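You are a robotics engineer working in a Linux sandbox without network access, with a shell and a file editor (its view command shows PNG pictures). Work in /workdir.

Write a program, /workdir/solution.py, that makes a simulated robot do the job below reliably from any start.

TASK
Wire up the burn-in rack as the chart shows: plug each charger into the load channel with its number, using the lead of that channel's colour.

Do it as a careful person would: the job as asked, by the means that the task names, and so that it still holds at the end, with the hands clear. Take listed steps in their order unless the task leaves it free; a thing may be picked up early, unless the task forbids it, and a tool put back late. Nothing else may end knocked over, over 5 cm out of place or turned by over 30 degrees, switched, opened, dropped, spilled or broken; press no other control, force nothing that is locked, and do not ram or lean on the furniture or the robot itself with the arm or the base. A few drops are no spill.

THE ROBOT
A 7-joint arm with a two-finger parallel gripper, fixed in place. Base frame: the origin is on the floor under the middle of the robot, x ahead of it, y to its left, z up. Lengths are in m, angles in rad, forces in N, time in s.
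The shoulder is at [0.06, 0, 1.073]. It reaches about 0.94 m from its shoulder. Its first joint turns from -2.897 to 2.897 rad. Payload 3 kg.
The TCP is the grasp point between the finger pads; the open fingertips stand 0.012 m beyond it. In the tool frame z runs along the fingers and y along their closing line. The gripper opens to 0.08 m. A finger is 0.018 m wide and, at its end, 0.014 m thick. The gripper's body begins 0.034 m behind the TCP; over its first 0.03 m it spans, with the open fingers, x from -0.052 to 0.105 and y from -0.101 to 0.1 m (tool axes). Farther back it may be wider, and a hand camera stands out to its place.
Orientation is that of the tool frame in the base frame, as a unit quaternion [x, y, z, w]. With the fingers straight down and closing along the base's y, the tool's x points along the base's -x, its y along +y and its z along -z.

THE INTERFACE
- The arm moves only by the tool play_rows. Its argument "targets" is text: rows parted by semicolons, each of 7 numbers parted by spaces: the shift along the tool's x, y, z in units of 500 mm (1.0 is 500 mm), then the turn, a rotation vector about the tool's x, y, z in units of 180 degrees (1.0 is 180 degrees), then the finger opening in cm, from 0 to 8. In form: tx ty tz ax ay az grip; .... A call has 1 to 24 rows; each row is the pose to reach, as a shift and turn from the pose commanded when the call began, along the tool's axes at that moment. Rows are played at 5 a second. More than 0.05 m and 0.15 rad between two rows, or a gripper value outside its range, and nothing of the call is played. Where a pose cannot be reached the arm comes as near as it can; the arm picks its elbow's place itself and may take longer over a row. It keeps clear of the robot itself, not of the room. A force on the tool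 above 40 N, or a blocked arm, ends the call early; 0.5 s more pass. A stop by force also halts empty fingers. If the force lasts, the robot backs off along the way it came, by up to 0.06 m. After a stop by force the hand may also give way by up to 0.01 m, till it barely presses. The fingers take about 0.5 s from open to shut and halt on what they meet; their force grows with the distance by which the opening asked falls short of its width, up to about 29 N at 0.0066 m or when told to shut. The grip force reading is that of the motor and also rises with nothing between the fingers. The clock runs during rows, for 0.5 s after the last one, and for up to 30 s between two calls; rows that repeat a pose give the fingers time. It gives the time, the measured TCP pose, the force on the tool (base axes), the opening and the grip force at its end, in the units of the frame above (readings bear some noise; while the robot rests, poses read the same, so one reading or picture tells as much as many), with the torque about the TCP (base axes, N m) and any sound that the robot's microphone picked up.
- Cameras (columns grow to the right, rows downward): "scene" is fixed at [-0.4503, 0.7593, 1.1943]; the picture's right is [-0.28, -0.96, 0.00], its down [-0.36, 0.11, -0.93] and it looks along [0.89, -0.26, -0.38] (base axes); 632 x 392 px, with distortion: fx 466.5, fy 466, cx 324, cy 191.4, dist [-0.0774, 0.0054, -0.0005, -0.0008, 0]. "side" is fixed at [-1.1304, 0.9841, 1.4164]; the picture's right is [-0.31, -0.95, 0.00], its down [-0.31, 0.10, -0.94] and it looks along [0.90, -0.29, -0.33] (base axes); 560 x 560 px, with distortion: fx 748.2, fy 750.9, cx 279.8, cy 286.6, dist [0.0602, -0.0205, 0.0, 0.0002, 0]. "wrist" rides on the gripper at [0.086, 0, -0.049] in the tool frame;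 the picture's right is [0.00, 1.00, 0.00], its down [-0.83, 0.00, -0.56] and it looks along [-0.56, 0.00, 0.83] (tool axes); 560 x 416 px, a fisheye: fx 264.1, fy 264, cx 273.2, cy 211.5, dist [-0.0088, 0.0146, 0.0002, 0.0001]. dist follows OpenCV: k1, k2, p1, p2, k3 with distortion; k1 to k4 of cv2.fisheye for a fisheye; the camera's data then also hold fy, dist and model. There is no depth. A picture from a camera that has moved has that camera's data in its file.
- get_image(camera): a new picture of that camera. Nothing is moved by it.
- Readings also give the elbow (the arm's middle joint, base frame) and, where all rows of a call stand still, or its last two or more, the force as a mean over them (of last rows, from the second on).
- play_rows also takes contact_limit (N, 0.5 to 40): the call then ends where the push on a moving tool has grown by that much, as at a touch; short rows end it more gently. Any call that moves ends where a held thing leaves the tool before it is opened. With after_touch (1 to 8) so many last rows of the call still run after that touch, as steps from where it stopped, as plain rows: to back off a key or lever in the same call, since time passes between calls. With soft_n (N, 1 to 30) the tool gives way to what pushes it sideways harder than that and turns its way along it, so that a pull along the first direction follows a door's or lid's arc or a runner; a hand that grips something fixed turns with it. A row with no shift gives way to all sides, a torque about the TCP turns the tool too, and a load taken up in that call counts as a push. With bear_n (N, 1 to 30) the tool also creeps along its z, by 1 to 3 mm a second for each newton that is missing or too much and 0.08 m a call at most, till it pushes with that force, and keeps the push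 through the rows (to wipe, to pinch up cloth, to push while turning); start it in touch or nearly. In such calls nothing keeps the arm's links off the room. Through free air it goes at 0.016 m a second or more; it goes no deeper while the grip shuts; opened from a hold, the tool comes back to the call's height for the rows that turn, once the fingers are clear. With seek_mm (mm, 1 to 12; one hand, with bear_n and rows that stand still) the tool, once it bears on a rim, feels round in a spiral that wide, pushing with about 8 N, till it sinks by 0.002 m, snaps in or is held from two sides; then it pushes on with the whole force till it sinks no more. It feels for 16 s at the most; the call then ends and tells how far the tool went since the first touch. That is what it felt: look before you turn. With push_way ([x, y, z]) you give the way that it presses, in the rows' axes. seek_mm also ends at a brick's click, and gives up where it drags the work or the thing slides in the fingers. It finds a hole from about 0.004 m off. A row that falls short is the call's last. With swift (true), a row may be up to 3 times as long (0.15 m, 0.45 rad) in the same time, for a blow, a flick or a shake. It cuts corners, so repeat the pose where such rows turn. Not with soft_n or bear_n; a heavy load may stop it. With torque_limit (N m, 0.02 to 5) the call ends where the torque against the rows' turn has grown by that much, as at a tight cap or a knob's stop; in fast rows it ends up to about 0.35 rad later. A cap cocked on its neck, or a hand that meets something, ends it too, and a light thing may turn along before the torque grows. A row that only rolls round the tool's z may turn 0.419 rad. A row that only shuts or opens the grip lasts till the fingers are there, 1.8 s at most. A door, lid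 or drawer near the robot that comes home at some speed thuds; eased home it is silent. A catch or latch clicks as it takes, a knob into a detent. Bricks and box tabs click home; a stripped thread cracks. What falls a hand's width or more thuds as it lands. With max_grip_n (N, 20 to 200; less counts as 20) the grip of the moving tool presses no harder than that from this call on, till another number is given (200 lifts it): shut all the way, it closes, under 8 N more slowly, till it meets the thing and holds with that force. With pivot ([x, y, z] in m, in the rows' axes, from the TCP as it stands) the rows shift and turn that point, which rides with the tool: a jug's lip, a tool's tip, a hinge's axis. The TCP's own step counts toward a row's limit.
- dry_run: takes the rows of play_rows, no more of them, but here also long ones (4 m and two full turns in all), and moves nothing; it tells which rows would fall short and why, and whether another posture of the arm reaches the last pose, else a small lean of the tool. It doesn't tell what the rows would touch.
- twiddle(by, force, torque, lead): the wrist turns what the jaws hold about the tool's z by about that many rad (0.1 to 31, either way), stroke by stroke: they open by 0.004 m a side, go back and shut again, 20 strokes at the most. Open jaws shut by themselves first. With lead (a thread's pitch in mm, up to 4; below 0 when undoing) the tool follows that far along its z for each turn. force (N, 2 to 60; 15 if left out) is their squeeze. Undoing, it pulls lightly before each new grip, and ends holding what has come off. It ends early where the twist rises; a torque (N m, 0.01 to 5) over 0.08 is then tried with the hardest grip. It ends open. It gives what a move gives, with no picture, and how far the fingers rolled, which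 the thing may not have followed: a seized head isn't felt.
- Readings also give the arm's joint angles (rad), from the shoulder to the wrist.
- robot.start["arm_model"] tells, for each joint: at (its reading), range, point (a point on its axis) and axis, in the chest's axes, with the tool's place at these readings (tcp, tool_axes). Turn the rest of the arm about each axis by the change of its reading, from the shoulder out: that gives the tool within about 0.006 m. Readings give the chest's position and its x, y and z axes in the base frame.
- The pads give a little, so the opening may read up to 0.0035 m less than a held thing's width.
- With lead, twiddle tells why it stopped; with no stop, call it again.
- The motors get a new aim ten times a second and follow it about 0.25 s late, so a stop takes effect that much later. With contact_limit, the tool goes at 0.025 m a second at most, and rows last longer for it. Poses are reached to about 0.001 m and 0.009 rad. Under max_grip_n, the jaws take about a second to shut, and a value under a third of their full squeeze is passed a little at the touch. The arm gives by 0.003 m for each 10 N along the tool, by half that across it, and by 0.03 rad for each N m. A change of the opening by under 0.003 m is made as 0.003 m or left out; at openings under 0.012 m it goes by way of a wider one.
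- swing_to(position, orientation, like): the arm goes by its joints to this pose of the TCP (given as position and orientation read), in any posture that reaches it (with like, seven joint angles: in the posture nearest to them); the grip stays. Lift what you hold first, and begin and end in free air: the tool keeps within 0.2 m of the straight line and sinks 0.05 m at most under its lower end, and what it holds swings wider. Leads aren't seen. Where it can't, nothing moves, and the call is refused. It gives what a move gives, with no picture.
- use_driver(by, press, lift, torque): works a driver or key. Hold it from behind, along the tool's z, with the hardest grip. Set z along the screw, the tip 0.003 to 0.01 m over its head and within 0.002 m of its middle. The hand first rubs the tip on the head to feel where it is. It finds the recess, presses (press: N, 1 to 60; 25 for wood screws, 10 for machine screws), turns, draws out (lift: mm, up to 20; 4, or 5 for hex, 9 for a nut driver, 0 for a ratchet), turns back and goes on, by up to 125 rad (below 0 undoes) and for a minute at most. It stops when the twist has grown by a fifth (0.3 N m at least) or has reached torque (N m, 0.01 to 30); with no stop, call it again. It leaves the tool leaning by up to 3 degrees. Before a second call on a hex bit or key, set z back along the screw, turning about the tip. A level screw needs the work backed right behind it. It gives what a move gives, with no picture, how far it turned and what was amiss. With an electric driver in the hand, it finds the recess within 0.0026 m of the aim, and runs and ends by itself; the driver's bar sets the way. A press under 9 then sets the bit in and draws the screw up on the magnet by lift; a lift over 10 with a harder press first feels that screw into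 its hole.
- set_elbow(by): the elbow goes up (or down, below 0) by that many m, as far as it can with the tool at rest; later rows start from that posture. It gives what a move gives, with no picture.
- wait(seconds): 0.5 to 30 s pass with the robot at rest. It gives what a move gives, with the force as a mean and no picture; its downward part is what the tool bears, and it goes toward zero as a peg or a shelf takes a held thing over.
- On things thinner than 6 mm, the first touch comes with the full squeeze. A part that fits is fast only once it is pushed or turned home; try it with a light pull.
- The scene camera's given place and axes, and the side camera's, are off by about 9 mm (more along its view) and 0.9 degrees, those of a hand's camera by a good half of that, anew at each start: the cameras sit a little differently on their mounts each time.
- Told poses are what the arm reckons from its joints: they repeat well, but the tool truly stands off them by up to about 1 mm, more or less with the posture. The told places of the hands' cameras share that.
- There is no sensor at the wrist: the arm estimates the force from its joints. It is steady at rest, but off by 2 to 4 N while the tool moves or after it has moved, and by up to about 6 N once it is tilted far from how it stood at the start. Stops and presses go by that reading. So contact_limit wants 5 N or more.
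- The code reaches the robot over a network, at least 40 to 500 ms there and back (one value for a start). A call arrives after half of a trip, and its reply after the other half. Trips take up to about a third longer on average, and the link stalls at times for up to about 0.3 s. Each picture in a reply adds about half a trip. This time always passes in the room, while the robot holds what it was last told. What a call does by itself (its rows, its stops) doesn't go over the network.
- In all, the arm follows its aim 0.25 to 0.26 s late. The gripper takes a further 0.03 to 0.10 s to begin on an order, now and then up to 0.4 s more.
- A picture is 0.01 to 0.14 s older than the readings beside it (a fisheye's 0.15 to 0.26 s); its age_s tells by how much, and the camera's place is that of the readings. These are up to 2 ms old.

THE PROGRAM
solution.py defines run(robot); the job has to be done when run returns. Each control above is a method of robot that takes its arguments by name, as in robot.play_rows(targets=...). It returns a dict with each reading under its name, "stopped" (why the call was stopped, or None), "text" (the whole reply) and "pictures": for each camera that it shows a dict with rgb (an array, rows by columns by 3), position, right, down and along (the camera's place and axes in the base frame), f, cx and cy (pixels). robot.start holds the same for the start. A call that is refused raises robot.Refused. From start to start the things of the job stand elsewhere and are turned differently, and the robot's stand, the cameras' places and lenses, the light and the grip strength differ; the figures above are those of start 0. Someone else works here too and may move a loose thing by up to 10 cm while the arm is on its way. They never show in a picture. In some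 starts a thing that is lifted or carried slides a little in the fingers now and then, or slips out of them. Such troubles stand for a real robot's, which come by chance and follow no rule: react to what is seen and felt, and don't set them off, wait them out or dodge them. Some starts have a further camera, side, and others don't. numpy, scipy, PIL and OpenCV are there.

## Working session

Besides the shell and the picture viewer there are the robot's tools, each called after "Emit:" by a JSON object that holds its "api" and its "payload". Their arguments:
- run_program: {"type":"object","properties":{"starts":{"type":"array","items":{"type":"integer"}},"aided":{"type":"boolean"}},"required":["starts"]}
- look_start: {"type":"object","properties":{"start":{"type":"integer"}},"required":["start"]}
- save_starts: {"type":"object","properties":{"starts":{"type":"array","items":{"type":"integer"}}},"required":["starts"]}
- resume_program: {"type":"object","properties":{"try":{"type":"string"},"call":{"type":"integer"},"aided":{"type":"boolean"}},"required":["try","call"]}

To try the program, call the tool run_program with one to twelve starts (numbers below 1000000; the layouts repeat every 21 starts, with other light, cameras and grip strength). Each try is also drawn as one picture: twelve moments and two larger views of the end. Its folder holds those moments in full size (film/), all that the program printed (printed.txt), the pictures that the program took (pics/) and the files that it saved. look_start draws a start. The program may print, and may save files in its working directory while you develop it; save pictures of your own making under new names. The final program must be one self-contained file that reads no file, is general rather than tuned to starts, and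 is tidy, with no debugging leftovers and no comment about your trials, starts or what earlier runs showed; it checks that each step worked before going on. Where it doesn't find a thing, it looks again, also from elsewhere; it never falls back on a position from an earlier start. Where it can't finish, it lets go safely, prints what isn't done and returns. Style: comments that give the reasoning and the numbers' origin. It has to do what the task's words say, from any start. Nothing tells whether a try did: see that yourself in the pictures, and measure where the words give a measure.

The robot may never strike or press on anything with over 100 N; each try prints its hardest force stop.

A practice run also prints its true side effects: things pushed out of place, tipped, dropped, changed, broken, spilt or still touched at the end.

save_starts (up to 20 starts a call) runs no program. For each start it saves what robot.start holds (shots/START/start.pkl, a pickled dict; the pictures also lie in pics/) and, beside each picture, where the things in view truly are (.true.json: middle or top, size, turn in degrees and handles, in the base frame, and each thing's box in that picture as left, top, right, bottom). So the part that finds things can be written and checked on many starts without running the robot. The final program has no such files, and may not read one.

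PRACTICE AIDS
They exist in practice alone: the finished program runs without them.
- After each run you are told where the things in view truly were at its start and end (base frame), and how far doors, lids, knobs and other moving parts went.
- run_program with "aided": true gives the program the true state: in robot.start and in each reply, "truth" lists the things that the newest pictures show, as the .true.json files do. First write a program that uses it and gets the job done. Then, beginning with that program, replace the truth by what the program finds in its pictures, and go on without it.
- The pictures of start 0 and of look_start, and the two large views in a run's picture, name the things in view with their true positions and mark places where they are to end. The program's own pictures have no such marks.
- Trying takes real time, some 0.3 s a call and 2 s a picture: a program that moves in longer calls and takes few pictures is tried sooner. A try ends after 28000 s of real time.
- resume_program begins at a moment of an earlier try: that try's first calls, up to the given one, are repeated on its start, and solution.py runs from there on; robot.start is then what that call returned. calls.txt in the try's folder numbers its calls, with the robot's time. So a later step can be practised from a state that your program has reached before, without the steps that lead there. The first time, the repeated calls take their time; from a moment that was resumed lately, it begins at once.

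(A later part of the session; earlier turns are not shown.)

View /workdir/v/a.png

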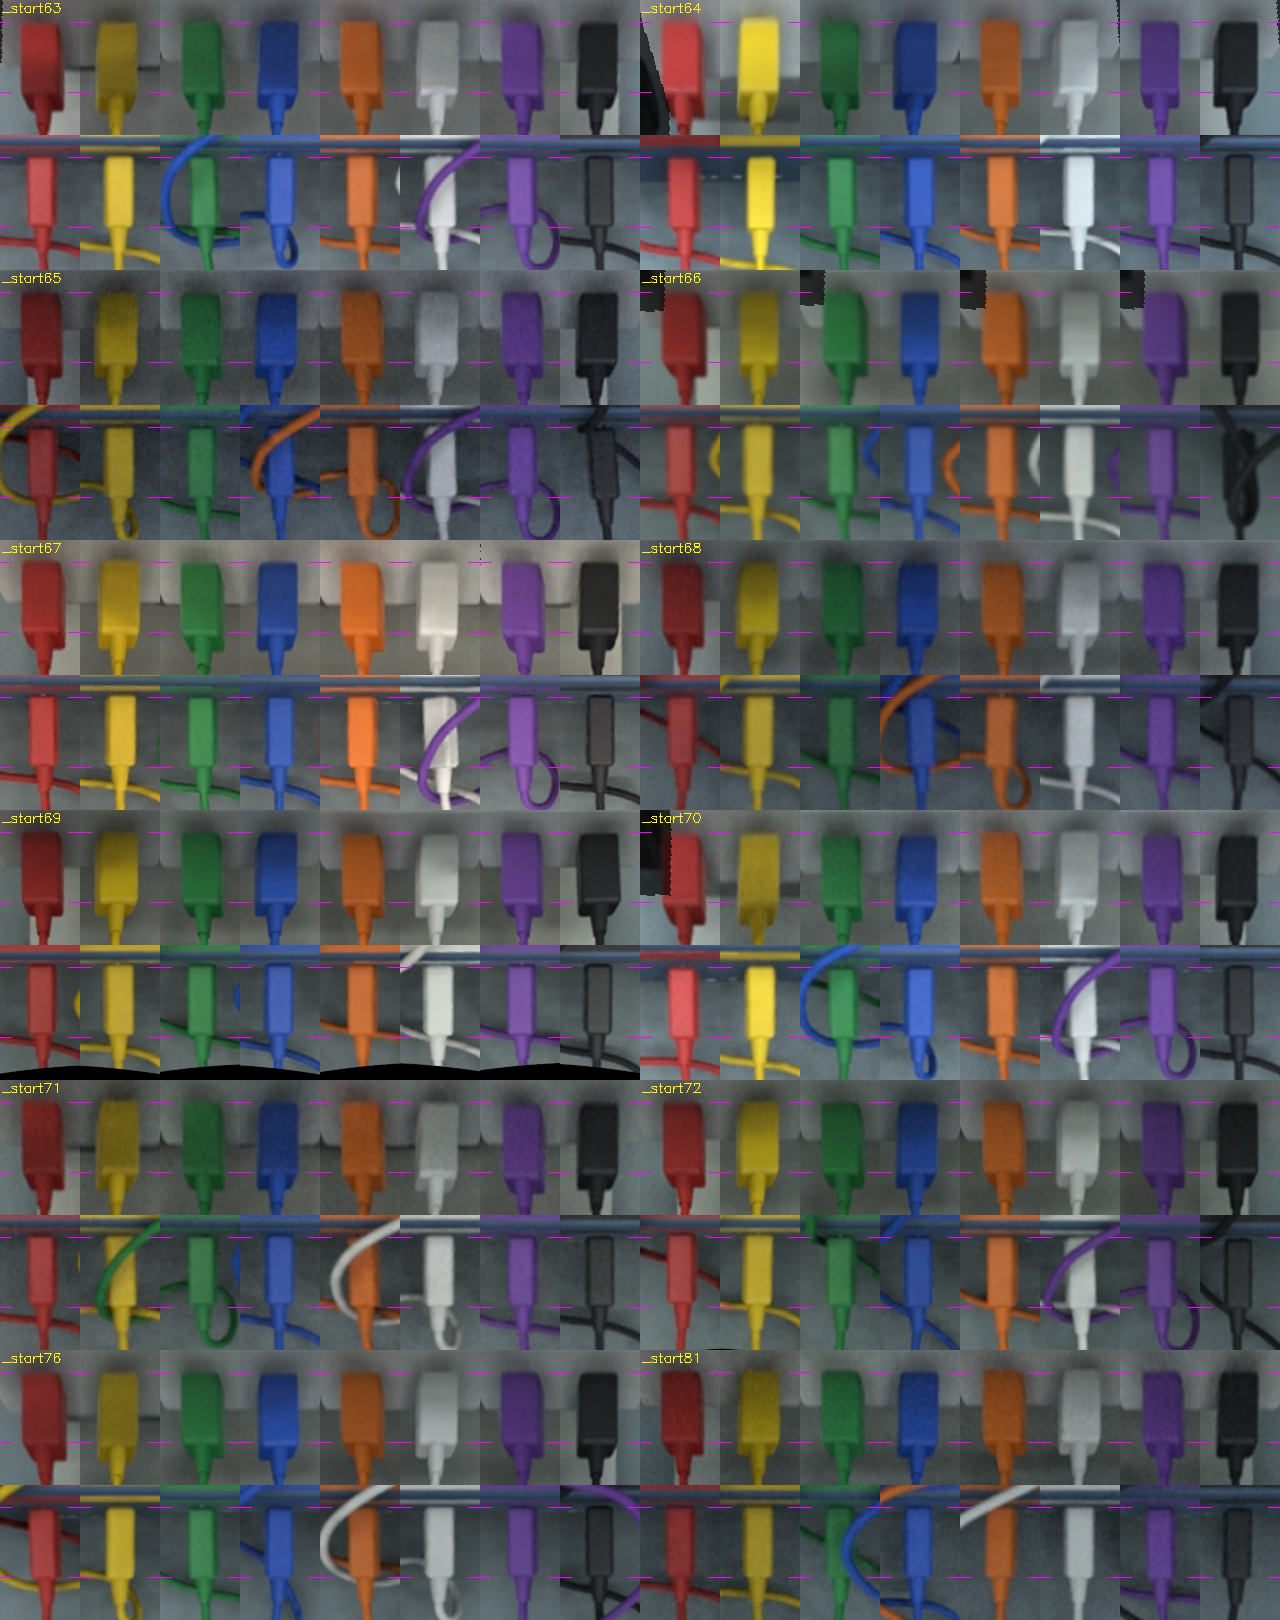

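```bash
cd /workdir; g(){ sed -e 's/ Q \[[^]]*\]//' -e 's/stopped in row \([0-9]*\): the force on the tool changed.*/TOUCH\1/' -e 's/the tool went since the first touch//' -e 's/q7 [-0-9.]* //' | cut -c1-${1:-190}; }; grep -nE "^ > (wire|plug_|move|lay|rehang|inspect)|> push_home 7|> unplug|> press|TROUBLE|pop|above 40|40 N" runs/030_start65/log.txt | cut -c1-200; echo; grep -n "stopped" runs/030_start65/log.txt runs/030_start81/log.txt | grep -v "force on the tool changed" | grep -v "it sank" | grep -v "snap" | g 260
```

```text
47: > move_aside 2 [0.0265, -0.0928, 0.0045] 
94: > wire 3 [-0.2444, -0.0702, 0.0045] 
188: > wire 0 [-0.1542, -0.0447, 0.0045] 
281: > wire 1 [-0.3246, -0.0858, 0.0045] 
372: > wire 2 [0.024, -0.1472, 0.0045] 
461: > wire 4 [0.2132, -0.1035, 0.0045] 
548: > wire 7 [0.1263, -0.0432, 0.0045] 
567:     > push_home 7 0 [[0, -0.012, 0]] 
598:       > push_home 7 1 [[0.01, -0.015, 0.07], [0.01, -0.004, 0], [-0.016, -0.001, 0]] 
607:         #333 t765 6 at [217.8, -17.5, 38.9] miss 6.5 h0.00 t0.15 q7 -0.33 F [1.7, -27.2, 9.6] w 0.0098 {'bear_n': 24} Q [1.33, 0.54, -0.33, 2.3, 0.62, 0.23] heard: snap stops so far: 1, the harde
608:         #334 t766 1 at [217.9, -17.6, 38.9] miss 0.1 h0.00 t0.15 q7 -0.33 F [1.0, -4.9, 7.0] w 0.0098  Q [1.33, 0.54, -0.33, 2.3, 0.62, 0.23] stops so far: 1, the hardest at 40 N
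609:         #335 t768 3 at [217.9, -17.6, 39.0] miss 0.1 h0.00 t0.14 q7 -0.33 F [-0.3, -1.4, 1.8] w 0.0208  Q [1.34, 0.54, -0.34, 2.3, 0.62, 0.24] stops so far: 1, the hardest at 40 N
610:         #336 t770 3 at [217.8, -17.7, 97.6] miss 1.4 h0.00 t0.15 q7 -0.22 F [0.1, -0.4, 2.5] w 0.0208  Q [1.45, 0.39, -0.48, 2.36, 0.48, 0.33] stops so far: 1, the hardest at 40 N
612:       #337 t772 6 at [218.7, -18.3, 210.1] miss 1.1 h-0.00 t0.15 q7 0.09 F [0.4, -1.5, 2.1] w 0.0208  Q [1.62, 0.09, -0.7, 2.37, 0.07, 0.56] stops so far: 1, the hardest at 40 N
613:       #338 t774 5 at [215.6, 70.3, 199.5] miss 1.5 h0.00 t0.00 q7 -0.12 F [0.6, -1.2, 1.8] w 0.0208  Q [1.48, 0.45, -0.64, 1.91, 0.34, 0.89] stops so far: 1, the hardest at 40 N
614:       #339 t776 3 at [217.7, 69.6, 160.7] miss 1.1 h0.00 t-0.00 q7 -0.15 F [1.2, -2.0, 0.1] w 0.0798  Q [1.44, 0.51, -0.6, 1.92, 0.39, 0.83] stops so far: 1, the hardest at 40 N
622:       > unplug 7 1 
623:         #341 t779 7 at [217.2, -19.7, 84.7] miss 0.6 h0.00 t0.11 q7 -0.24 F [0.0, -1.1, 0.2] w 0.0249  Q [1.48, 0.43, -0.51, 2.33, 0.51, 0.38] stops so far: 1, the hardest at 40 N
625:           #342 t780 3 at [217.6, -20.3, 53.5] miss 0.4 h0.01 t0.10 q7 -0.31 F [0.6, 0.8, 1.2] w 0.0249  Q [1.42, 0.51, -0.43, 2.3, 0.6, 0.33] stops so far: 1, the hardest at 40 N
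626:           #343 t783 8 at [217.8, -19.8, 40.0] miss 0.4 h0.01 t0.10 q7 -0.33 F [-0.1, -0.8, 1.6] w 0.0249 {'contact_limit': 12} Q [1.39, 0.54, -0.4, 2.29, 0.63, 0.3] stops so far: 1, the hardest a
627:           #344 t784 3 at [217.8, -19.8, 40.2] miss 0.2 h0.01 t0.09 q7 -0.33 F [-0.2, -0.6, 2.6] w 0.0102  Q [1.4, 0.54, -0.41, 2.28, 0.62, 0.32] stops so far: 1, the hardest at 40 N
628:         #345 t787 9 at [217.9, -44.6, 40.1] miss 0.2 h0.01 t0.10 q7 -0.34 F [-1.1, 1.2, 1.0] w 0.0102  Q [1.4, 0.5, -0.39, 2.37, 0.64, 0.26] heard: pop stops so far: 1, the hardest at 40 N
629:         #346 t788 3 at [217.7, -65.6, 70.3] miss 1.0 h-0.00 t0.10 q7 -0.26 F [-2.0, -1.6, 2.2] w 0.0102  Q [1.49, 0.38, -0.48, 2.46, 0.55, 0.28] stops so far: 1, the hardest at 40 N
630:       #347 t790 4 at [217.1, -59.9, 109.1] miss 0.9 h-0.00 t0.10 q7 -0.16 F [1.2, -1.6, 0.4] w 0.0102  Q [1.62, 0.29, -0.64, 2.47, 0.42, 0.37] stops so far: 1, the hardest at 40 N
636:       > push_home 7 1 [[0.01, -0.015, 0.07], [0.01, -0.004, 0], [0.016, -0.001, 0]] 
637:         #349 t794 9 at [217.4, -30.7, 40.7] miss 0.8 h0.01 t0.09 q7 -0.35 F [-0.3, -0.7, 2.1] w 0.0102  Q [1.43, 0.53, -0.43, 2.32, 0.66, 0.31] stops so far: 1, the hardest at 40 N
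638:         #350 t796 3 at [216.6, -30.9, 39.8] miss 0.5 h0.01 t0.09 q7 -0.35 F [-1.4, -1.7, 2.6] w 0.0102  Q [1.43, 0.53, -0.42, 2.31, 0.66, 0.3] stops so far: 1, the hardest at 40 N
639:         #351 t800 24 at [217.8, -22.9, 40.4] miss 11.0 h0.00 t0.08 q7 -0.33 F [1.0, -4.0, 1.8] w 0.0102 {'contact_limit': 24} Q [1.43, 0.55, -0.43, 2.28, 0.64, 0.33] stops so far: 1, the hardest 
640:         #352 t801 1 at [217.8, -22.9, 40.2] miss 0.2 h-0.00 t0.09 q7 -0.34 F [2.9, -3.1, 1.5] w 0.0102  Q [1.42, 0.55, -0.43, 2.29, 0.65, 0.32] stops so far: 1, the hardest at 40 N
641:         #353 t802 2 at [217.9, -24.8, 40.1] miss 1.2 h0.00 t0.09 q7 -0.34 F [2.2, 0.1, 1.2] w 0.0102  Q [1.42, 0.54, -0.42, 2.3, 0.65, 0.31] stops so far: 1, the hardest at 40 N
642:         #354 t820 6 at [219.3, -22.9, 42.2] miss 3.1 h0.03 t0.06 q7 -0.34 F [0.0, -8.5, 2.0] w 0.0102 {'seek_mm': 4, 'bear_n': 24} Q [1.37, 0.53, -0.39, 2.28, 0.59, 0.36] the tool went since the 
643:         #355 t821 1 at [219.3, -22.9, 42.4] miss 0.2 h0.03 t0.06 q7 -0.34 F [-1.0, -6.8, -7.4] w 0.0101  Q [1.37, 0.53, -0.39, 2.28, 0.59, 0.36] stops so far: 1, the hardest at 40 N
644:         #356 t822 2 at [219.6, -22.8, 43.9] miss 3.5 h0.04 t0.07 q7 -0.35 F [-2.4, -2.0, -8.5] w 0.0102  Q [1.36, 0.52, -0.39, 2.28, 0.6, 0.35] stops so far: 1, the hardest at 40 N
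645:         #357 t840 6 at [218.8, -22.3, 46.2] miss 2.5 h0.04 t0.07 q7 -0.24 F [-0.3, -8.2, 0.7] w 0.0102 {'seek_mm': 8, 'bear_n': 24} Q [1.43, 0.53, -0.44, 2.3, 0.49, 0.34] the tool went since the 
646:         #358 t841 1 at [218.8, -22.3, 46.3] miss 0.1 h0.04 t0.07 q7 -0.24 F [-8.4, -7.2, -9.2] w 0.0102  Q [1.43, 0.53, -0.44, 2.3, 0.49, 0.34] stops so far: 1, the hardest at 40 N
647:         #359 t844 9 at [222.9, -44.1, 51.7] miss 7.0 h0.03 t0.09 q7 -0.30 F [-0.3, -0.1, 2.2] w 0.0102  Q [1.38, 0.46, -0.39, 2.38, 0.55, 0.28] stops so far: 1, the hardest at 40 N
648:         #360 t845 3 at [222.7, -64.2, 81.5] miss 0.3 h-0.00 t0.09 q7 -0.20 F [-0.5, -1.5, 0.9] w 0.0102  Q [1.47, 0.34, -0.48, 2.48, 0.46, 0.3] stops so far: 1, the hardest at 40 N
650:       #361 t846 2 at [218.1, -59.2, 109.3] miss 1.5 h-0.00 t0.09 q7 -0.12 F [0.4, -2.1, 1.9] w 0.0102  Q [1.52, 0.27, -0.56, 2.47, 0.36, 0.37] stops so far: 1, the hardest at 40 N
652:         #362 t852 24 at [186.9, -139.0, 109.8] miss 0.7 h2.84 t0.09 q7 -2.71 F [0.1, -1.3, 1.6] w 0.0102  Q [1.12, 0.1, -0.11, 2.61, 0.12, 0.51] stops so far: 1, the hardest at 40 N
653:         #363 t854 3 at [183.1, -150.1, 109.0] miss 0.8 h3.21 t0.09 q7 -3.00 F [-0.1, -0.8, 2.8] w 0.0102  Q [1.1, 0.09, -0.07, 2.63, 0.04, 0.51] stops so far: 1, the hardest at 40 N
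654:         #364 t855 4 at [183.6, -148.5, 31.4] miss 0.9 h3.22 t0.09 q7 -3.10 F [0.2, -0.8, 2.0] w 0.0102  Q [1.14, 0.34, -0.09, 2.59, 0.16, 0.31] stops so far: 1, the hardest at 40 N
655:         #365 t858 9 at [183.4, -149.5, 19.4] miss 2.2 h3.21 t0.09 q7 -3.10 F [1.0, -1.3, 6.1] w 0.0102 {'contact_limit': 12} Q [1.13, 0.38, -0.07, 2.58, 0.17, 0.28] stops so far: 1, the hardest a
656:         #366 t860 3 at [183.4, -149.4, 19.6] miss 0.2 h3.21 t0.09 q7 -3.10 F [0.8, -0.8, 1.2] w 0.0212  Q [1.13, 0.37, -0.07, 2.58, 0.17, 0.28] stops so far: 1, the hardest at 40 N
657:         #367 t862 3 at [183.6, -150.5, 77.4] miss 2.5 h3.21 t0.09 q7 -3.04 F [-2.5, -1.3, 1.1] w 0.0212  Q [1.14, 0.18, -0.1, 2.63, 0.09, 0.43] stops so far: 1, the hardest at 40 N
658:     ! TROUBLE plug_barrel its barrel plug didn't go in
660:   #368 t863 3 at [183.6, -150.2, 77.2] miss 0.3 h3.21 t0.09 q7 -3.04 F [-2.7, -1.4, 1.0] w 0.0302  Q [1.14, 0.18, -0.1, 2.62, 0.09, 0.43] stops so far: 1, the hardest at 40 N
661:   #369 t865 3 at [183.1, -149.9, 137.7] miss 0.7 h3.21 t0.09 q7 -3.00 F [-0.6, -0.3, 1.9] w 0.0302  Q [1.13, 0.0, -0.11, 2.63, 0.03, 0.6] stops so far: 1, the hardest at 40 N
662: > inspect 
663:   #370 t871 24 at [183.4, -149.5, 204.3] miss 0.5 h0.24 t0.09 q7 -0.04 F [-1.8, -1.6, 1.3] w 0.0302  Q [0.91, -0.24, 0.13, 2.73, 0.07, 0.56] stops so far: 1, the hardest at 40 N
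664:   #371 t872 4 at [183.2, -150.1, 209.5] miss 0.5 h0.01 t0.09 q7 0.22 F [1.5, -1.0, 1.2] w 0.0302  Q [0.86, -0.25, 0.19, 2.72, 0.04, 0.58] stops so far: 1, the hardest at 40 N
665:   #372 t876 13 at [-179.6, 63.1, 200.6] miss 1.3 h-0.00 t0.00 q7 0.76 F [-0.1, -0.4, 2.0] w 0.0302  Q [1.25, 0.87, 0.29, 1.1, -0.24, 1.2] stops so far: 1, the hardest at 40 N
666:   #373 t878 4 at [-185.9, 69.9, 159.7] miss 0.3 h0.00 t0.00 q7 0.75 F [0.0, -1.0, 2.0] w 0.0796  Q [1.27, 0.96, 0.28, 1.05, -0.25, 1.16] stops so far: 1, the hardest at 40 N
680:   #375 t880 6 at [-61.3, 69.9, 160.2] miss 0.8 h0.00 t0.00 q7 0.63 F [-0.5, -1.6, 3.2] w 0.0796  Q [1.06, 0.7, 0.29, 1.53, -0.22, 0.95] stops so far: 1, the hardest at 40 N
694:   > press 3 1 0.001 
695:     #377 t884 7 at [-30.4, -22.1, 85.3] miss 0.8 h-0.00 t0.10 q7 0.80 F [-1.7, -0.6, 1.6] w 0.0248  Q [1.09, 0.55, 0.23, 2.03, -0.35, 0.52] stops so far: 1, the hardest at 40 N
697:       #378 t885 3 at [-31.6, -21.7, 52.9] miss 1.2 h-0.00 t0.10 q7 0.83 F [-1.8, -1.7, 0.8] w 0.0248  Q [1.11, 0.62, 0.2, 2.01, -0.38, 0.47] stops so far: 1, the hardest at 40 N
698:       #379 t888 8 at [-30.8, -22.6, 40.6] miss 0.9 h-0.00 t0.10 q7 0.83 F [-0.1, -0.3, 1.4] w 0.0248 {'contact_limit': 12} Q [1.12, 0.64, 0.19, 2.01, -0.39, 0.43] stops so far: 1, the hardest at 
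699:       #380 t889 3 at [-30.4, -22.6, 40.6] miss 0.4 h-0.00 t0.10 q7 0.84 F [0.9, -0.8, 1.1] w 0.0102  Q [1.12, 0.64, 0.19, 2.01, -0.39, 0.43] stops so far: 1, the hardest at 40 N
700:     #381 t894 24 at [-30.5, -22.3, 40.7] miss 8.6 h-0.00 t0.10 q7 0.83 F [2.8, -3.8, 3.1] w 0.0102 {'contact_limit': 24} Q [1.12, 0.65, 0.19, 2.0, -0.39, 0.44] stops so far: 1, the hardest at 40 
701:     #382 t896 1 at [-30.4, -22.4, 40.5] miss 0.2 h-0.00 t0.11 q7 0.84 F [2.5, -5.0, 4.2] w 0.0102  Q [1.12, 0.64, 0.19, 2.01, -0.39, 0.43] stops so far: 1, the hardest at 40 N
702:     #383 t898 3 at [-30.4, -22.4, 40.6] miss 0.1 h-0.00 t0.11 q7 0.84 F [-0.5, -2.1, 2.6] w 0.0212  Q [1.12, 0.64, 0.19, 2.01, -0.39, 0.43] stops so far: 1, the hardest at 40 N
703:     #384 t899 3 at [-30.8, -21.9, 99.3] miss 1.4 h-0.00 t0.10 q7 0.79 F [-1.0, -1.1, 1.6] w 0.0212  Q [1.08, 0.52, 0.25, 2.04, -0.33, 0.53] stops so far: 1, the hardest at 40 N
704:   #385 t901 6 at [-30.9, -21.7, 210.1] miss 0.2 h-0.00 t0.10 q7 0.70 F [0.1, -0.9, 2.4] w 0.0212  Q [1.03, 0.31, 0.32, 2.02, -0.22, 0.75] stops so far: 1, the hardest at 40 N
705:   #386 t903 6 at [61.8, 69.8, 199.7] miss 0.4 h-0.00 t-0.00 q7 0.45 F [-0.2, -0.5, 1.8] w 0.0212  Q [0.88, 0.48, 0.28, 1.77, -0.16, 0.92] stops so far: 1, the hardest at 40 N
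706:   #387 t905 3 at [61.8, 70.1, 160.4] miss 0.4 h0.00 t0.00 q7 0.46 F [-0.7, -0.4, 1.8] w 0.08  Q [0.89, 0.54, 0.27, 1.78, -0.18, 0.84] stops so far: 1, the hardest at 40 N
720:   #389 t908 6 at [186.6, 70.6, 160.1] miss 0.8 h0.00 t0.00 q7 0.25 F [0.2, -0.5, 1.6] w 0.08  Q [0.72, 0.46, 0.24, 1.92, -0.15, 0.78] stops so far: 1, the hardest at 40 N
735:   #391 t911 9 at [356.7, -120.6, 169.9] miss 0.8 h0.00 t0.00 q7 -0.18 F [-0.1, -1.7, 2.0] w 0.0302  Q [0.45, -0.05, 0.17, 2.61, 0.01, 0.58] stops so far: 1, the hardest at 40 N
737:   #393 t914 8 at [137.8, -118.9, 170.5] miss 1.3 h0.00 t-0.00 q7 0.32 F [-1.1, -1.7, 0.9] w 0.0302  Q [0.67, -0.0, 0.44, 2.55, 0.01, 0.6] stops so far: 1, the hardest at 40 N
739:   #395 t917 8 at [-82.4, -119.2, 169.2] miss 1.2 h-0.00 t0.00 q7 0.88 F [-0.4, -1.0, 1.4] w 0.0302  Q [0.95, 0.32, 0.55, 2.16, -0.25, 0.73] stops so far: 1, the hardest at 40 N
741:   #397 t920 8 at [-301.9, -120.6, 169.9] miss 1.1 h-0.00 t0.00 q7 1.15 F [-1.7, -1.6, 2.4] w 0.0302  Q [1.36, 0.78, 0.49, 1.42, -0.39, 1.04] stops so far: 1, the hardest at 40 N
744: > plug_barrel 7 [0.1911, -0.1485, 0.0066] 
747:       #399 t927 17 at [261.2, -86.4, 151.4] miss 2.6 h0.01 t0.00 q7 0.07 F [0.9, -1.7, 1.5] w 0.0302  Q [0.47, 0.07, 0.36, 2.52, -0.04, 0.55] stops so far: 1, the hardest at 40 N
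750:     #401 t933 24 at [194.3, -146.2, 84.2] miss 1.0 h2.39 t0.10 q7 -2.21 F [-0.9, -1.2, 2.1] w 0.0302  Q [0.52, 0.18, 0.45, 2.65, 0.0, 0.4] stops so far: 1, the hardest at 40 N
753:       #403 t936 3 at [195.9, -146.0, 27.6] miss 0.8 h2.39 t0.10 q7 -2.13 F [-0.2, -0.9, 0.8] w 0.0252  Q [0.62, 0.36, 0.3, 2.61, -0.13, 0.25] stops so far: 1, the hardest at 40 N
754:       #404 t938 8 at [194.9, -145.9, 14.4] miss 0.6 h2.39 t0.10 q7 -2.13 F [-1.2, -1.2, 0.8] w 0.0252 {'contact_limit': 12} Q [0.63, 0.41, 0.29, 2.6, -0.15, 0.22] stops so far: 1, the hardest at 
755:       #405 t940 3 at [195.0, -145.9, 14.8] miss 0.4 h2.39 t0.10 q7 -2.13 F [-0.5, -3.4, 1.7] w 0.0101  Q [0.63, 0.41, 0.29, 2.6, -0.15, 0.22] stops so far: 1, the hardest at 40 N
757:   #406 t942 5 at [216.7, -120.4, 109.4] miss 0.8 h2.39 t0.13 q7 -2.32 F [-1.6, -1.1, 1.9] w 0.0101  Q [0.43, 0.15, 0.48, 2.57, 0.06, 0.53] stops so far: 1, the hardest at 40 N
758:   #407 t947 22 at [217.3, -59.7, 109.7] miss 0.5 h0.00 t0.13 q7 0.15 F [1.9, -1.2, 1.2] w 0.0102  Q [0.98, 0.22, -0.06, 2.51, -0.02, 0.28] stops so far: 1, the hardest at 40 N
764:   > push_home 7 1 [[0.01, -0.015, 0.07], [0.01, -0.004, 0], [0.016, -0.001, 0]] 
765:     #409 t950 9 at [217.7, -32.8, 39.2] miss 0.7 h0.00 t0.13 q7 0.13 F [0.4, -2.1, 1.6] w 0.0102  Q [0.96, 0.47, -0.04, 2.38, 0.0, 0.16] stops so far: 1, the hardest at 40 N
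766:     #410 t952 3 at [217.7, -32.8, 39.2] miss 0.7 h0.00 t0.13 q7 0.13 F [-0.3, -2.7, 1.7] w 0.0102  Q [0.96, 0.47, -0.04, 2.38, 0.0, 0.16] stops so far: 1, the hardest at 40 N
767:     #411 t957 24 at [218.1, -21.9, 41.1] miss 8.4 h0.01 t0.12 q7 0.13 F [2.4, -5.4, 1.3] w 0.0101 {'contact_limit': 24} Q [0.96, 0.48, -0.04, 2.34, 0.0, 0.2] heard: snap stops so far: 1, the hard
768:     #412 t958 1 at [218.1, -21.9, 41.1] miss 0.0 h0.01 t0.12 q7 0.13 F [2.3, -5.1, 0.9] w 0.0101  Q [0.96, 0.48, -0.04, 2.34, 0.0, 0.2] stops so far: 1, the hardest at 40 N
769:     #413 t960 3 at [218.1, -21.1, 40.4] miss 1.1 h0.01 t0.12 q7 0.13 F [0.6, -2.3, 1.1] w 0.0211  Q [0.96, 0.48, -0.04, 2.34, 0.0, 0.2] stops so far: 1, the hardest at 40 N
770:     #414 t962 3 at [218.3, -21.7, 100.2] miss 0.7 h0.01 t0.12 q7 0.14 F [-0.7, -1.0, 0.1] w 0.0211  Q [0.96, 0.32, -0.05, 2.37, -0.01, 0.33] stops so far: 1, the hardest at 40 N
772:   #415 t963 5 at [217.7, -21.5, 210.7] miss 0.9 h-0.00 t0.12 q7 0.15 F [-0.6, -1.0, 1.6] w 0.0211  Q [0.95, 0.07, -0.04, 2.36, -0.03, 0.59] stops so far: 1, the hardest at 40 N
773:   #416 t965 5 at [216.8, 70.0, 198.8] miss 1.2 h-0.00 t0.00 q7 0.10 F [0.5, -0.8, 1.8] w 0.0211  Q [0.92, 0.37, -0.03, 1.92, 0.01, 0.85] stops so far: 1, the hardest at 40 N
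774:   #417 t967 3 at [217.5, 69.1, 160.8] miss 1.3 h0.01 t-0.00 q7 0.08 F [0.1, -1.4, 1.0] w 0.0798  Q [0.91, 0.43, -0.02, 1.94, 0.02, 0.78] stops so far: 1, the hardest at 40 N
782:   > unplug 7 1 
783:     #419 t970 7 at [218.1, -21.9, 84.5] miss 0.9 h0.00 t0.10 q7 0.12 F [-0.8, -1.7, 0.9] w 0.0251  Q [0.97, 0.36, -0.06, 2.36, 0.01, 0.32] stops so far: 1, the hardest at 40 N
785:       #420 t971 3 at [217.1, -22.4, 54.2] miss 0.5 h-0.00 t0.10 q7 0.11 F [-1.8, -1.6, 2.4] w 0.0251  Q [0.96, 0.44, -0.04, 2.34, 0.03, 0.26] stops so far: 1, the hardest at 40 N
786:       #421 t974 9 at [217.6, -21.6, 40.1] miss 0.7 h-0.00 t0.10 q7 0.11 F [-0.5, -0.9, 2.5] w 0.0251 {'contact_limit': 12} Q [0.95, 0.48, -0.04, 2.33, 0.03, 0.24] stops so far: 1, the hardest at 
787:       #422 t976 3 at [217.8, -21.6, 40.1] miss 0.3 h-0.00 t0.10 q7 0.13 F [-0.4, -1.3, 3.3] w 0.0102  Q [0.96, 0.48, -0.05, 2.33, 0.02, 0.24] stops so far: 1, the hardest at 40 N
788:     #423 t978 9 at [217.4, -47.1, 39.9] miss 0.7 h-0.00 t0.10 q7 0.12 F [-0.4, -2.7, 0.8] w 0.0102  Q [0.96, 0.44, -0.04, 2.41, 0.02, 0.19] heard: pop stops so far: 1, the hardest at 40 N
< truncated lines 95-188 >
..., 100.2] miss 1.5 h-0.01 t0.12 q7 0.30 F [-1.4, -2.8, 3.0] w 0.0211  Q [1.38, 0.4, -0.23, 2.25, 0.1, 0.4] stops so far: 1, the hardest at 40 N
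994:       #527 t1200 5 at [94.2, -16.9, 209.8] miss 0.8 h0.00 t0.12 q7 0.34 F [-0.2, -2.3, 0.5] w 0.0211  Q [1.39, 0.17, -0.26, 2.23, 0.01, 0.64] stops so far: 1, the hardest at 40 N
995:       #528 t1202 5 at [92.7, 69.9, 199.9] miss 0.3 h-0.00 t-0.00 q7 0.23 F [-0.4, -1.5, 2.3] w 0.0211  Q [1.29, 0.44, -0.23, 1.81, 0.12, 0.9] stops so far: 1, the hardest at 40 N
996:       #529 t1204 3 at [93.1, 70.1, 160.0] miss 0.2 h0.00 t0.00 q7 0.19 F [0.2, -0.9, 1.3] w 0.08  Q [1.3, 0.51, -0.24, 1.83, 0.16, 0.82] stops so far: 1, the hardest at 40 N
1005:   #531 t1208 11 at [357.3, -120.4, 170.8] miss 0.9 h0.00 t-0.00 q7 -0.14 F [0.6, -2.3, 2.4] w 0.0298  Q [1.02, -0.06, -0.41, 2.61, -0.04, 0.59] stops so far: 1, the hardest at 40 N
1007:   #533 t1211 8 at [137.5, -120.4, 169.6] miss 0.6 h0.00 t-0.00 q7 0.33 F [0.7, -0.9, 2.3] w 0.0298  Q [1.22, -0.01, -0.11, 2.55, -0.0, 0.6] stops so far: 1, the hardest at 40 N
1009:   #535 t1214 8 at [-82.4, -121.2, 168.8] miss 1.7 h0.00 t-0.00 q7 0.69 F [0.7, -1.4, 0.4] w 0.0298  Q [1.54, 0.27, -0.04, 2.17, 0.02, 0.71] stops so far: 1, the hardest at 40 N
1011:   #537 t1217 8 at [-301.6, -119.1, 169.7] miss 1.4 h-0.01 t0.00 q7 0.96 F [-0.8, -1.1, 1.4] w 0.0298  Q [1.7, 0.72, 0.03, 1.42, -0.03, 1.0] stops so far: 1, the hardest at 40 N
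1016: > wire 6 [0.293, -0.0356, 0.0045] 
1019:       #539 t1223 16 at [223.1, -58.4, 148.8] miss 2.0 h0.00 t-0.00 q7 0.08 F [0.1, -2.9, 1.6] w 0.0298  Q [1.1, 0.15, -0.19, 2.42, 0.05, 0.58] stops so far: 1, the hardest at 40 N
1022:     #541 t1226 7 at [294.4, -39.7, 85.2] miss 1.0 h0.28 t0.10 q7 -0.51 F [0.1, -0.2, 1.6] w 0.0298  Q [0.96, 0.33, -0.17, 2.42, 0.27, 0.3] stops so far: 1, the hardest at 40 N
1025:       #543 t1229 3 at [293.5, -38.6, 27.2] miss 0.7 h0.29 t0.10 q7 -0.58 F [-1.0, -2.3, 1.1] w 0.0268  Q [0.88, 0.49, -0.08, 2.37, 0.33, 0.19] stops so far: 1, the hardest at 40 N
1026:       #544 t1231 8 at [294.5, -38.1, 14.3] miss 0.9 h0.29 t0.10 q7 -0.59 F [-0.8, -2.1, 3.0] w 0.0268 {'contact_limit': 12} Q [0.87, 0.53, -0.06, 2.36, 0.34, 0.17] stops so far: 1, the hardest a
1027:       #545 t1233 3 at [294.3, -38.1, 14.4] miss 0.2 h0.29 t0.10 q7 -0.59 F [-0.2, -2.1, 2.6] w 0.0151  Q [0.87, 0.53, -0.06, 2.36, 0.34, 0.17] stops so far: 1, the hardest at 40 N
1032:     #546 t1237 16 at [294.5, -129.4, 360.1] miss 0.7 h0.01 t0.08 q7 0.06 F [-0.2, -1.3, 1.2] w 0.0151  Q [0.99, -0.47, -0.21, 2.48, -0.11, 1.05] stops so far: 1, the hardest at 40 N
1033:     #547 t1240 10 at [134.6, -139.8, 360.6] miss 0.7 h-0.01 t0.08 q7 0.37 F [0.0, -1.6, 0.3] w 0.0149  Q [1.12, -0.41, 0.02, 2.44, -0.02, 1.04] stops so far: 1, the hardest at 40 N
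1034:     #548 t1244 16 at [154.4, 28.4, 130.0] miss 0.7 h0.00 t0.08 q7 0.21 F [-0.3, -3.9, 1.4] w 0.0149  Q [1.06, 0.39, -0.06, 2.13, 0.01, 0.55] stops so far: 1, the hardest at 40 N
1036:       #549 t1246 5 at [155.7, 62.1, 121.6] miss 0.9 h-0.00 t0.08 q7 0.21 F [-0.1, -0.7, 0.8] w 0.0149  Q [1.04, 0.48, -0.05, 2.0, 0.02, 0.58] stops so far: 1, the hardest at 40 N
1037:       #550 t1248 3 at [155.1, 61.9, 122.8] miss 0.6 h0.00 t0.08 q7 0.20 F [-0.6, -1.9, 2.4] w 0.0149  Q [1.04, 0.48, -0.05, 2.0, 0.02, 0.59] stops so far: 1, the hardest at 40 N
1038:       #551 t1253 24 at [155.7, 76.4, 121.8] miss 4.7 h0.00 t0.07 q7 0.19 F [1.5, -17.0, 4.7] w 0.0149 {'contact_limit': 24} Q [1.03, 0.52, -0.05, 1.93, 0.02, 0.63] heard: snap stops so far: 1, t
1039:       #552 t1254 1 at [155.6, 76.4, 121.8] miss 0.1 h0.00 t0.07 q7 0.19 F [1.5, -16.9, 4.7] w 0.0149  Q [1.03, 0.52, -0.05, 1.93, 0.02, 0.63] stops so far: 1, the hardest at 40 N
1040:       #553 t1256 2 at [155.7, 76.4, 121.7] miss 2.7 h0.00 t0.07 q7 0.19 F [0.7, -7.1, 2.0] w 0.0149  Q [1.03, 0.52, -0.05, 1.94, 0.02, 0.62] stops so far: 1, the hardest at 40 N
1041:       #554 t1258 3 at [155.7, 76.4, 121.7] miss 0.0 h0.00 t0.07 q7 0.19 F [-0.1, -1.0, 2.8] w 0.0259  Q [1.03, 0.52, -0.05, 1.94, 0.02, 0.62] stops so far: 1, the hardest at 40 N
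1042:       #555 t1260 3 at [155.2, 77.2, 182.6] miss 1.3 h0.00 t0.08 q7 0.20 F [-0.4, 0.8, 0.9] w 0.0259  Q [1.03, 0.41, -0.05, 1.93, 0.01, 0.73] stops so far: 1, the hardest at 40 N
1047:           #556 t1262 8 at [64.7, -116.7, 149.4] miss 0.7 h-0.00 t0.00 q7 0.50 F [0.4, -2.2, 0.7] w 0.0259  Q [1.19, 0.12, 0.07, 2.45, -0.03, 0.57] stops so far: 1, the hardest at 40 N
1050:         #558 t1268 24 at [134.7, -163.5, 141.2] miss 0.5 h2.91 t0.08 q7 -2.64 F [0.1, -1.6, 3.4] w 0.0298  Q [0.95, -0.01, 0.19, 2.64, 0.1, 0.58] stops so far: 1, the hardest at 40 N
1051:         #559 t1271 8 at [146.4, -170.5, 85.3] miss 0.7 h3.40 t0.10 q7 -3.05 F [0.9, -0.3, 1.4] w 0.0298  Q [1.05, 0.14, 0.08, 2.65, -0.01, 0.45] stops so far: 1, the hardest at 40 N
1054:           #561 t1273 3 at [147.2, -170.6, 28.2] miss 0.6 h3.41 t0.10 q7 -3.02 F [1.1, -2.7, 2.3] w 0.0238  Q [1.05, 0.33, 0.07, 2.62, -0.06, 0.29] stops so far: 1, the hardest at 40 N
1055:           #562 t1276 9 at [147.5, -171.1, 13.7] miss 0.6 h3.41 t0.10 q7 -3.01 F [-0.4, -1.8, 1.4] w 0.0238 {'contact_limit': 12} Q [1.05, 0.38, 0.06, 2.61, -0.07, 0.25] stops so far: 1, the hard
1056:           #563 t1278 3 at [147.5, -171.1, 13.8] miss 0.1 h3.41 t0.10 q7 -3.01 F [-0.4, -1.8, 1.4] w 0.0102  Q [1.05, 0.38, 0.06, 2.61, -0.07, 0.26] stops so far: 1, the hardest at 40 N
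1058:       #564 t1280 5 at [155.4, -120.4, 110.1] miss 0.6 h3.41 t0.12 q7 -3.10 F [-0.8, -3.5, 0.8] w 0.0102  Q [0.96, 0.17, 0.11, 2.5, -0.03, 0.59] stops so far: 1, the hardest at 40 N
1059:       #565 t1285 24 at [154.4, -68.2, 109.4] miss 1.0 h0.49 t0.12 q7 -0.44 F [-0.8, -3.0, 0.5] w 0.0102  Q [1.35, 0.24, -0.28, 2.48, 0.27, 0.33] stops so far: 1, the hardest at 40 N
1060:       #566 t1288 6 at [156.0, -59.6, 110.4] miss 1.1 h-0.01 t0.12 q7 0.10 F [1.1, -2.4, 0.6] w 0.0102  Q [1.55, 0.28, -0.46, 2.46, 0.25, 0.33] stops so far: 1, the hardest at 40 N
1067:         #568 t1291 10 at [154.9, -33.2, 39.9] miss 0.8 h-0.00 t0.12 q7 -0.05 F [0.1, -0.9, -0.9] w 0.0101  Q [1.36, 0.51, -0.27, 2.32, 0.42, 0.23] stops so far: 1, the hardest at 40 N
1068:         #569 t1293 3 at [154.9, -32.3, 40.1] miss 0.2 h-0.00 t0.12 q7 -0.04 F [1.4, -1.4, 1.2] w 0.0101  Q [1.38, 0.51, -0.28, 2.32, 0.41, 0.24] stops so far: 1, the hardest at 40 N
1069:         #570 t1297 24 at [154.7, -27.3, 40.4] miss 14.0 h-0.00 t0.11 q7 -0.03 F [-0.5, -4.3, 2.4] w 0.0101 {'contact_limit': 24} Q [1.37, 0.52, -0.28, 2.3, 0.4, 0.26] stops so far: 1, the hardes
1070:         #571 t1298 1 at [154.6, -27.2, 40.4] miss 0.1 h-0.00 t0.11 q7 -0.03 F [-0.2, -4.4, 2.3] w 0.0101  Q [1.37, 0.52, -0.28, 2.3, 0.4, 0.26] stops so far: 1, the hardest at 40 N
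1071:         #572 t1299 2 at [154.4, -29.8, 40.2] miss 0.6 h-0.00 t0.11 q7 -0.03 F [0.9, -1.4, 1.2] w 0.0101  Q [1.37, 0.52, -0.28, 2.31, 0.4, 0.25] stops so far: 1, the hardest at 40 N
1072:         #573 t1305 6 at [155.7, -18.1, 43.5] miss 12.2 h0.00 t0.08 q7 -0.01 F [1.5, -11.3, 3.6] w 0.0101 {'seek_mm': 4, 'bear_n': 24} Q [1.37, 0.53, -0.3, 2.25, 0.37, 0.32] the tool went since t
1073:         #574 t1306 1 at [155.7, -18.1, 43.5] miss 0.0 h0.00 t0.08 q7 -0.01 F [0.3, -3.3, 0.8] w 0.0101  Q [1.37, 0.53, -0.3, 2.25, 0.37, 0.32] stops so far: 1, the hardest at 40 N
1074:         #575 t1308 3 at [155.6, -18.2, 43.6] miss 0.1 h0.00 t0.08 q7 -0.01 F [0.5, -2.8, 0.8] w 0.0211  Q [1.37, 0.53, -0.3, 2.25, 0.37, 0.32] stops so far: 1, the hardest at 40 N
1075:         #576 t1309 3 at [155.8, -17.9, 103.1] miss 0.6 h0.00 t0.08 q7 0.06 F [1.3, -1.8, 2.6] w 0.0211  Q [1.44, 0.38, -0.39, 2.29, 0.26, 0.44] stops so far: 1, the hardest at 40 N
1077:       #577 t1311 5 at [156.0, -17.4, 210.2] miss 0.6 h0.00 t0.08 q7 0.19 F [1.0, -2.7, 2.8] w 0.0211  Q [1.48, 0.14, -0.46, 2.27, 0.07, 0.67] stops so far: 1, the hardest at 40 N
1078:       #578 t1313 5 at [154.3, 70.4, 199.7] miss 0.8 h0.00 t0.00 q7 0.06 F [0.1, -3.2, 1.9] w 0.0211  Q [1.4, 0.43, -0.45, 1.88, 0.24, 0.88] stops so far: 1, the hardest at 40 N
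1079:       #579 t1315 3 at [155.3, 69.4, 160.7] miss 1.0 h0.00 t0.00 q7 0.04 F [0.5, -0.8, 0.7] w 0.08  Q [1.38, 0.49, -0.42, 1.9, 0.26, 0.81] stops so far: 1, the hardest at 40 N
1087: > inspect 
1088:   #581 t1319 11 at [-185.4, 70.2, 159.0] miss 1.2 h0.00 t-0.00 q7 0.55 F [-0.4, -2.8, 2.7] w 0.08  Q [1.59, 0.97, -0.27, 1.04, 0.25, 1.16] stops so far: 1, the hardest at 40 N
1102:   #583 t1321 6 at [-61.4, 70.2, 161.3] miss 1.5 h0.00 t0.00 q7 0.36 F [1.7, -1.6, 0.6] w 0.08  Q [1.57, 0.7, -0.34, 1.52, 0.26, 0.96] stops so far: 1, the hardest at 40 N
1116:   > press 3 1 0.0075 
1117:     #585 t1324 7 at [-30.9, -22.3, 84.8] miss 0.5 h-0.00 t0.09 q7 0.38 F [-0.7, -1.6, 0.4] w 0.0248  Q [1.68, 0.57, -0.35, 2.03, 0.26, 0.51] stops so far: 1, the hardest at 40 N
1119:       #586 t1326 3 at [-31.8, -22.1, 53.9] miss 0.6 h-0.00 t0.10 q7 0.37 F [0.7, -2.8, 0.6] w 0.0248  Q [1.66, 0.63, -0.31, 2.02, 0.29, 0.44] stops so far: 1, the hardest at 40 N
1120:       #587 t1329 9 at [-31.2, -21.9, 40.1] miss 0.3 h-0.00 t0.10 q7 0.37 F [-0.4, -3.3, 2.0] w 0.0248 {'contact_limit': 12} Q [1.64, 0.66, -0.3, 2.01, 0.3, 0.42] stops so far: 1, the hardest at 
1121:       #588 t1330 3 at [-30.8, -22.0, 40.1] miss 0.4 h-0.00 t0.10 q7 0.37 F [1.7, -3.3, 1.6] w 0.0102  Q [1.64, 0.66, -0.3, 2.01, 0.3, 0.42] stops so far: 1, the hardest at 40 N
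1122:     #589 t1334 24 at [-30.8, -21.9, 40.2] miss 15.4 h-0.00 t0.10 q7 0.37 F [3.4, -6.4, 3.8] w 0.0102 {'contact_limit': 24} Q [1.64, 0.66, -0.3, 2.0, 0.29, 0.44] stops so far: 1, the hardest at 4
1123:     #590 t1335 1 at [-30.7, -21.9, 40.0] miss 0.2 h-0.00 t0.10 q7 0.36 F [3.3, -6.1, 3.6] w 0.0102  Q [1.64, 0.66, -0.29, 2.01, 0.3, 0.42] stops so far: 1, the hardest at 40 N
1124:     #591 t1337 3 at [-30.8, -22.0, 40.1] miss 0.1 h-0.00 t0.10 q7 0.36 F [0.6, -0.8, 0.9] w 0.0212  Q [1.64, 0.66, -0.29, 2.01, 0.3, 0.42] stops so far: 1, the hardest at 40 N
1125:     #592 t1338 3 at [-31.3, -21.3, 98.9] miss 1.5 h-0.00 t0.10 q7 0.40 F [-0.3, -2.1, 2.6] w 0.0212  Q [1.67, 0.53, -0.34, 2.04, 0.24, 0.52] stops so far: 1, the hardest at 40 N
1126:   #593 t1340 6 at [-30.8, -20.1, 209.8] miss 1.3 h-0.00 t0.10 q7 0.48 F [0.2, -2.3, 1.0] w 0.0212  Q [1.72, 0.32, -0.4, 2.02, 0.1, 0.74] stops so far: 1, the hardest at 40 N
1127:   #594 t1343 6 at [61.4, 69.4, 199.6] miss 0.9 h0.00 t0.00 q7 0.19 F [0.4, -1.0, 0.7] w 0.0212  Q [1.48, 0.5, -0.4, 1.77, 0.24, 0.92] stops so far: 1, the hardest at 40 N
1128:   #595 t1344 3 at [62.1, 70.3, 160.5] miss 0.6 h-0.00 t0.00 q7 0.17 F [-1.0, -1.7, 1.3] w 0.0798  Q [1.49, 0.56, -0.41, 1.78, 0.29, 0.86] stops so far: 1, the hardest at 40 N
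1142:   > press 5 1 0.004 
1143:     #597 t1347 7 at [93.8, -22.7, 84.5] miss 1.0 h-0.00 t0.10 q7 0.16 F [0.5, -1.0, 1.7] w 0.0246  Q [1.53, 0.45, -0.36, 2.24, 0.29, 0.39] stops so far: 1, the hardest at 40 N
1145:       #598 t1349 3 at [92.6, -23.0, 54.3] miss 0.7 h-0.00 t0.10 q7 0.10 F [-0.6, -2.1, 1.3] w 0.0246  Q [1.51, 0.53, -0.33, 2.22, 0.38, 0.35] stops so far: 1, the hardest at 40 N
1146:       #599 t1351 9 at [93.0, -21.9, 40.0] miss 0.7 h-0.00 t0.10 q7 0.10 F [0.5, -3.6, 0.5] w 0.0246 {'contact_limit': 12} Q [1.5, 0.56, -0.31, 2.21, 0.38, 0.32] stops so far: 1, the hardest at 4
1147:       #600 t1358 3 at [93.1, -22.1, 39.9] miss 0.2 h-0.00 t0.10 q7 0.10 F [1.2, -3.3, 1.1] w 0.0116  Q [1.5, 0.57, -0.31, 2.21, 0.38, 0.32] stops so far: 1, the hardest at 40 N
1148:     #601 t1362 24 at [93.0, -21.7, 39.7] miss 11.6 h-0.00 t0.09 q7 0.10 F [0.9, -4.7, 1.7] w 0.0116 {'contact_limit': 24} Q [1.5, 0.57, -0.31, 2.2, 0.38, 0.33] stops so far: 1, the hardest at 40
1149:     #602 t1363 1 at [93.0, -21.8, 39.5] miss 0.2 h-0.00 t0.10 q7 0.10 F [1.0, -4.3, 1.2] w 0.0114  Q [1.5, 0.57, -0.31, 2.21, 0.38, 0.32] stops so far: 1, the hardest at 40 N
1150:     #603 t1365 3 at [92.9, -21.9, 39.6] miss 0.1 h-0.00 t0.10 q7 0.10 F [0.7, -0.4, 0.7] w 0.0224  Q [1.49, 0.57, -0.31, 2.21, 0.38, 0.32] stops so far: 1, the hardest at 40 N
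1151:     #604 t1367 3 at [92.6, -21.3, 99.0] miss 0.9 h-0.00 t0.10 q7 0.17 F [2.1, -1.8, 3.0] w 0.0224  Q [1.56, 0.42, -0.4, 2.24, 0.28, 0.43] stops so far: 1, the hardest at 40 N
1152:   #605 t1369 6 at [93.1, -20.8, 210.1] miss 0.7 h-0.00 t0.10 q7 0.31 F [-0.2, -2.5, 1.5] w 0.0224  Q [1.63, 0.18, -0.49, 2.23, 0.07, 0.66] stops so far: 1, the hardest at 40 N
1153:   #606 t1371 6 at [185.2, 70.3, 199.5] miss 1.0 h0.01 t-0.00 q7 -0.03 F [1.0, -1.6, 0.6] w 0.0224  Q [1.41, 0.43, -0.51, 1.9, 0.28, 0.88] stops so far: 1, the hardest at 40 N
1154:   #607 t1372 3 at [185.7, 69.6, 160.4] miss 0.6 h-0.00 t0.00 q7 -0.03 F [-0.5, -1.8, 2.0] w 0.0795  Q [1.39, 0.49, -0.48, 1.92, 0.3, 0.8] stops so far: 1, the hardest at 40 N
1168:   > press 7 1 0.001 
1169:     #609 t1376 7 at [218.1, -22.0, 85.0] miss 1.0 h0.00 t0.09 q7 -0.17 F [0.3, -0.5, 1.8] w 0.0248  Q [1.38, 0.4, -0.42, 2.34, 0.42, 0.37] stops so far: 1, the hardest at 40 N
1171:       #610 t1377 3 at [216.8, -22.4, 53.7] miss 0.5 h0.00 t0.10 q7 -0.21 F [0.9, -1.2, 1.5] w 0.0248  Q [1.33, 0.48, -0.35, 2.32, 0.47, 0.3] stops so far: 1, the hardest at 40 N
1172:       #611 t1380 8 at [217.4, -21.6, 40.0] miss 0.5 h-0.00 t0.10 q7 -0.24 F [1.3, -1.5, 2.0] w 0.0248 {'contact_limit': 12} Q [1.29, 0.52, -0.31, 2.3, 0.5, 0.27] stops so far: 1, the hardest at 
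1173:       #612 t1381 3 at [217.7, -21.7, 40.0] miss 0.3 h-0.00 t0.10 q7 -0.24 F [2.1, -2.1, 2.1] w 0.0102  Q [1.29, 0.52, -0.31, 2.31, 0.5, 0.28] stops so far: 1, the hardest at 40 N
1174:     #613 t1387 24 at [217.9, -20.1, 40.2] miss 7.4 h0.00 t0.09 q7 -0.23 F [3.4, -23.9, 7.6] w 0.0101 {'contact_limit': 24} Q [1.29, 0.52, -0.31, 2.29, 0.5, 0.29] stops so far: 1, the hardest at 
1175:     #614 t1388 1 at [217.9, -20.1, 40.2] miss 0.0 h0.00 t0.09 q7 -0.23 F [3.4, -23.9, 7.5] w 0.0101  Q [1.29, 0.52, -0.31, 2.29, 0.5, 0.29] stops so far: 1, the hardest at 40 N
1176:     #615 t1389 2 at [217.9, -20.1, 40.1] miss 5.1 h0.00 t0.10 q7 -0.24 F [4.0, -11.4, 3.2] w 0.0101  Q [1.29, 0.52, -0.31, 2.3, 0.5, 0.28] stops so far: 1, the hardest at 40 N
1177:     #616 t1391 3 at [218.0, -20.2, 40.1] miss 0.1 h0.00 t0.10 q7 -0.24 F [1.3, -2.9, 1.1] w 0.0211  Q [1.29, 0.52, -0.31, 2.3, 0.5, 0.28] stops so far: 1, the hardest at 40 N
1178:     #617 t1393 3 at [217.3, -18.1, 99.9] miss 2.2 h0.00 t0.10 q7 -0.13 F [0.4, -0.4, 1.6] w 0.0211  Q [1.38, 0.37, -0.43, 2.33, 0.36, 0.39] stops so far: 1, the hardest at 40 N
1179: #618 t1396 10 at [-1.4, -149.4, 309.4] miss 1.7 h-0.01 t0.01 q7 0.69 F [0.4, -0.2, 1.2] w 0.0211  Q [1.78, -0.16, -0.36, 2.3, -0.08, 1.0] stops so far: 1, the hardest at 40 N

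runs/030_start81/log.txt:593:       #317 t596 8 at [-72.3, -110.4, 17.3] miss 3.6 h0.20 t0.10 F [-1.1, 0.6, 2.8] w 0.0271 {'contact_limit': 12} stops so far: 1, the hardest at 40 N stopped in row 8: the force on the tool passed its limit at 40 N (the readings 
```

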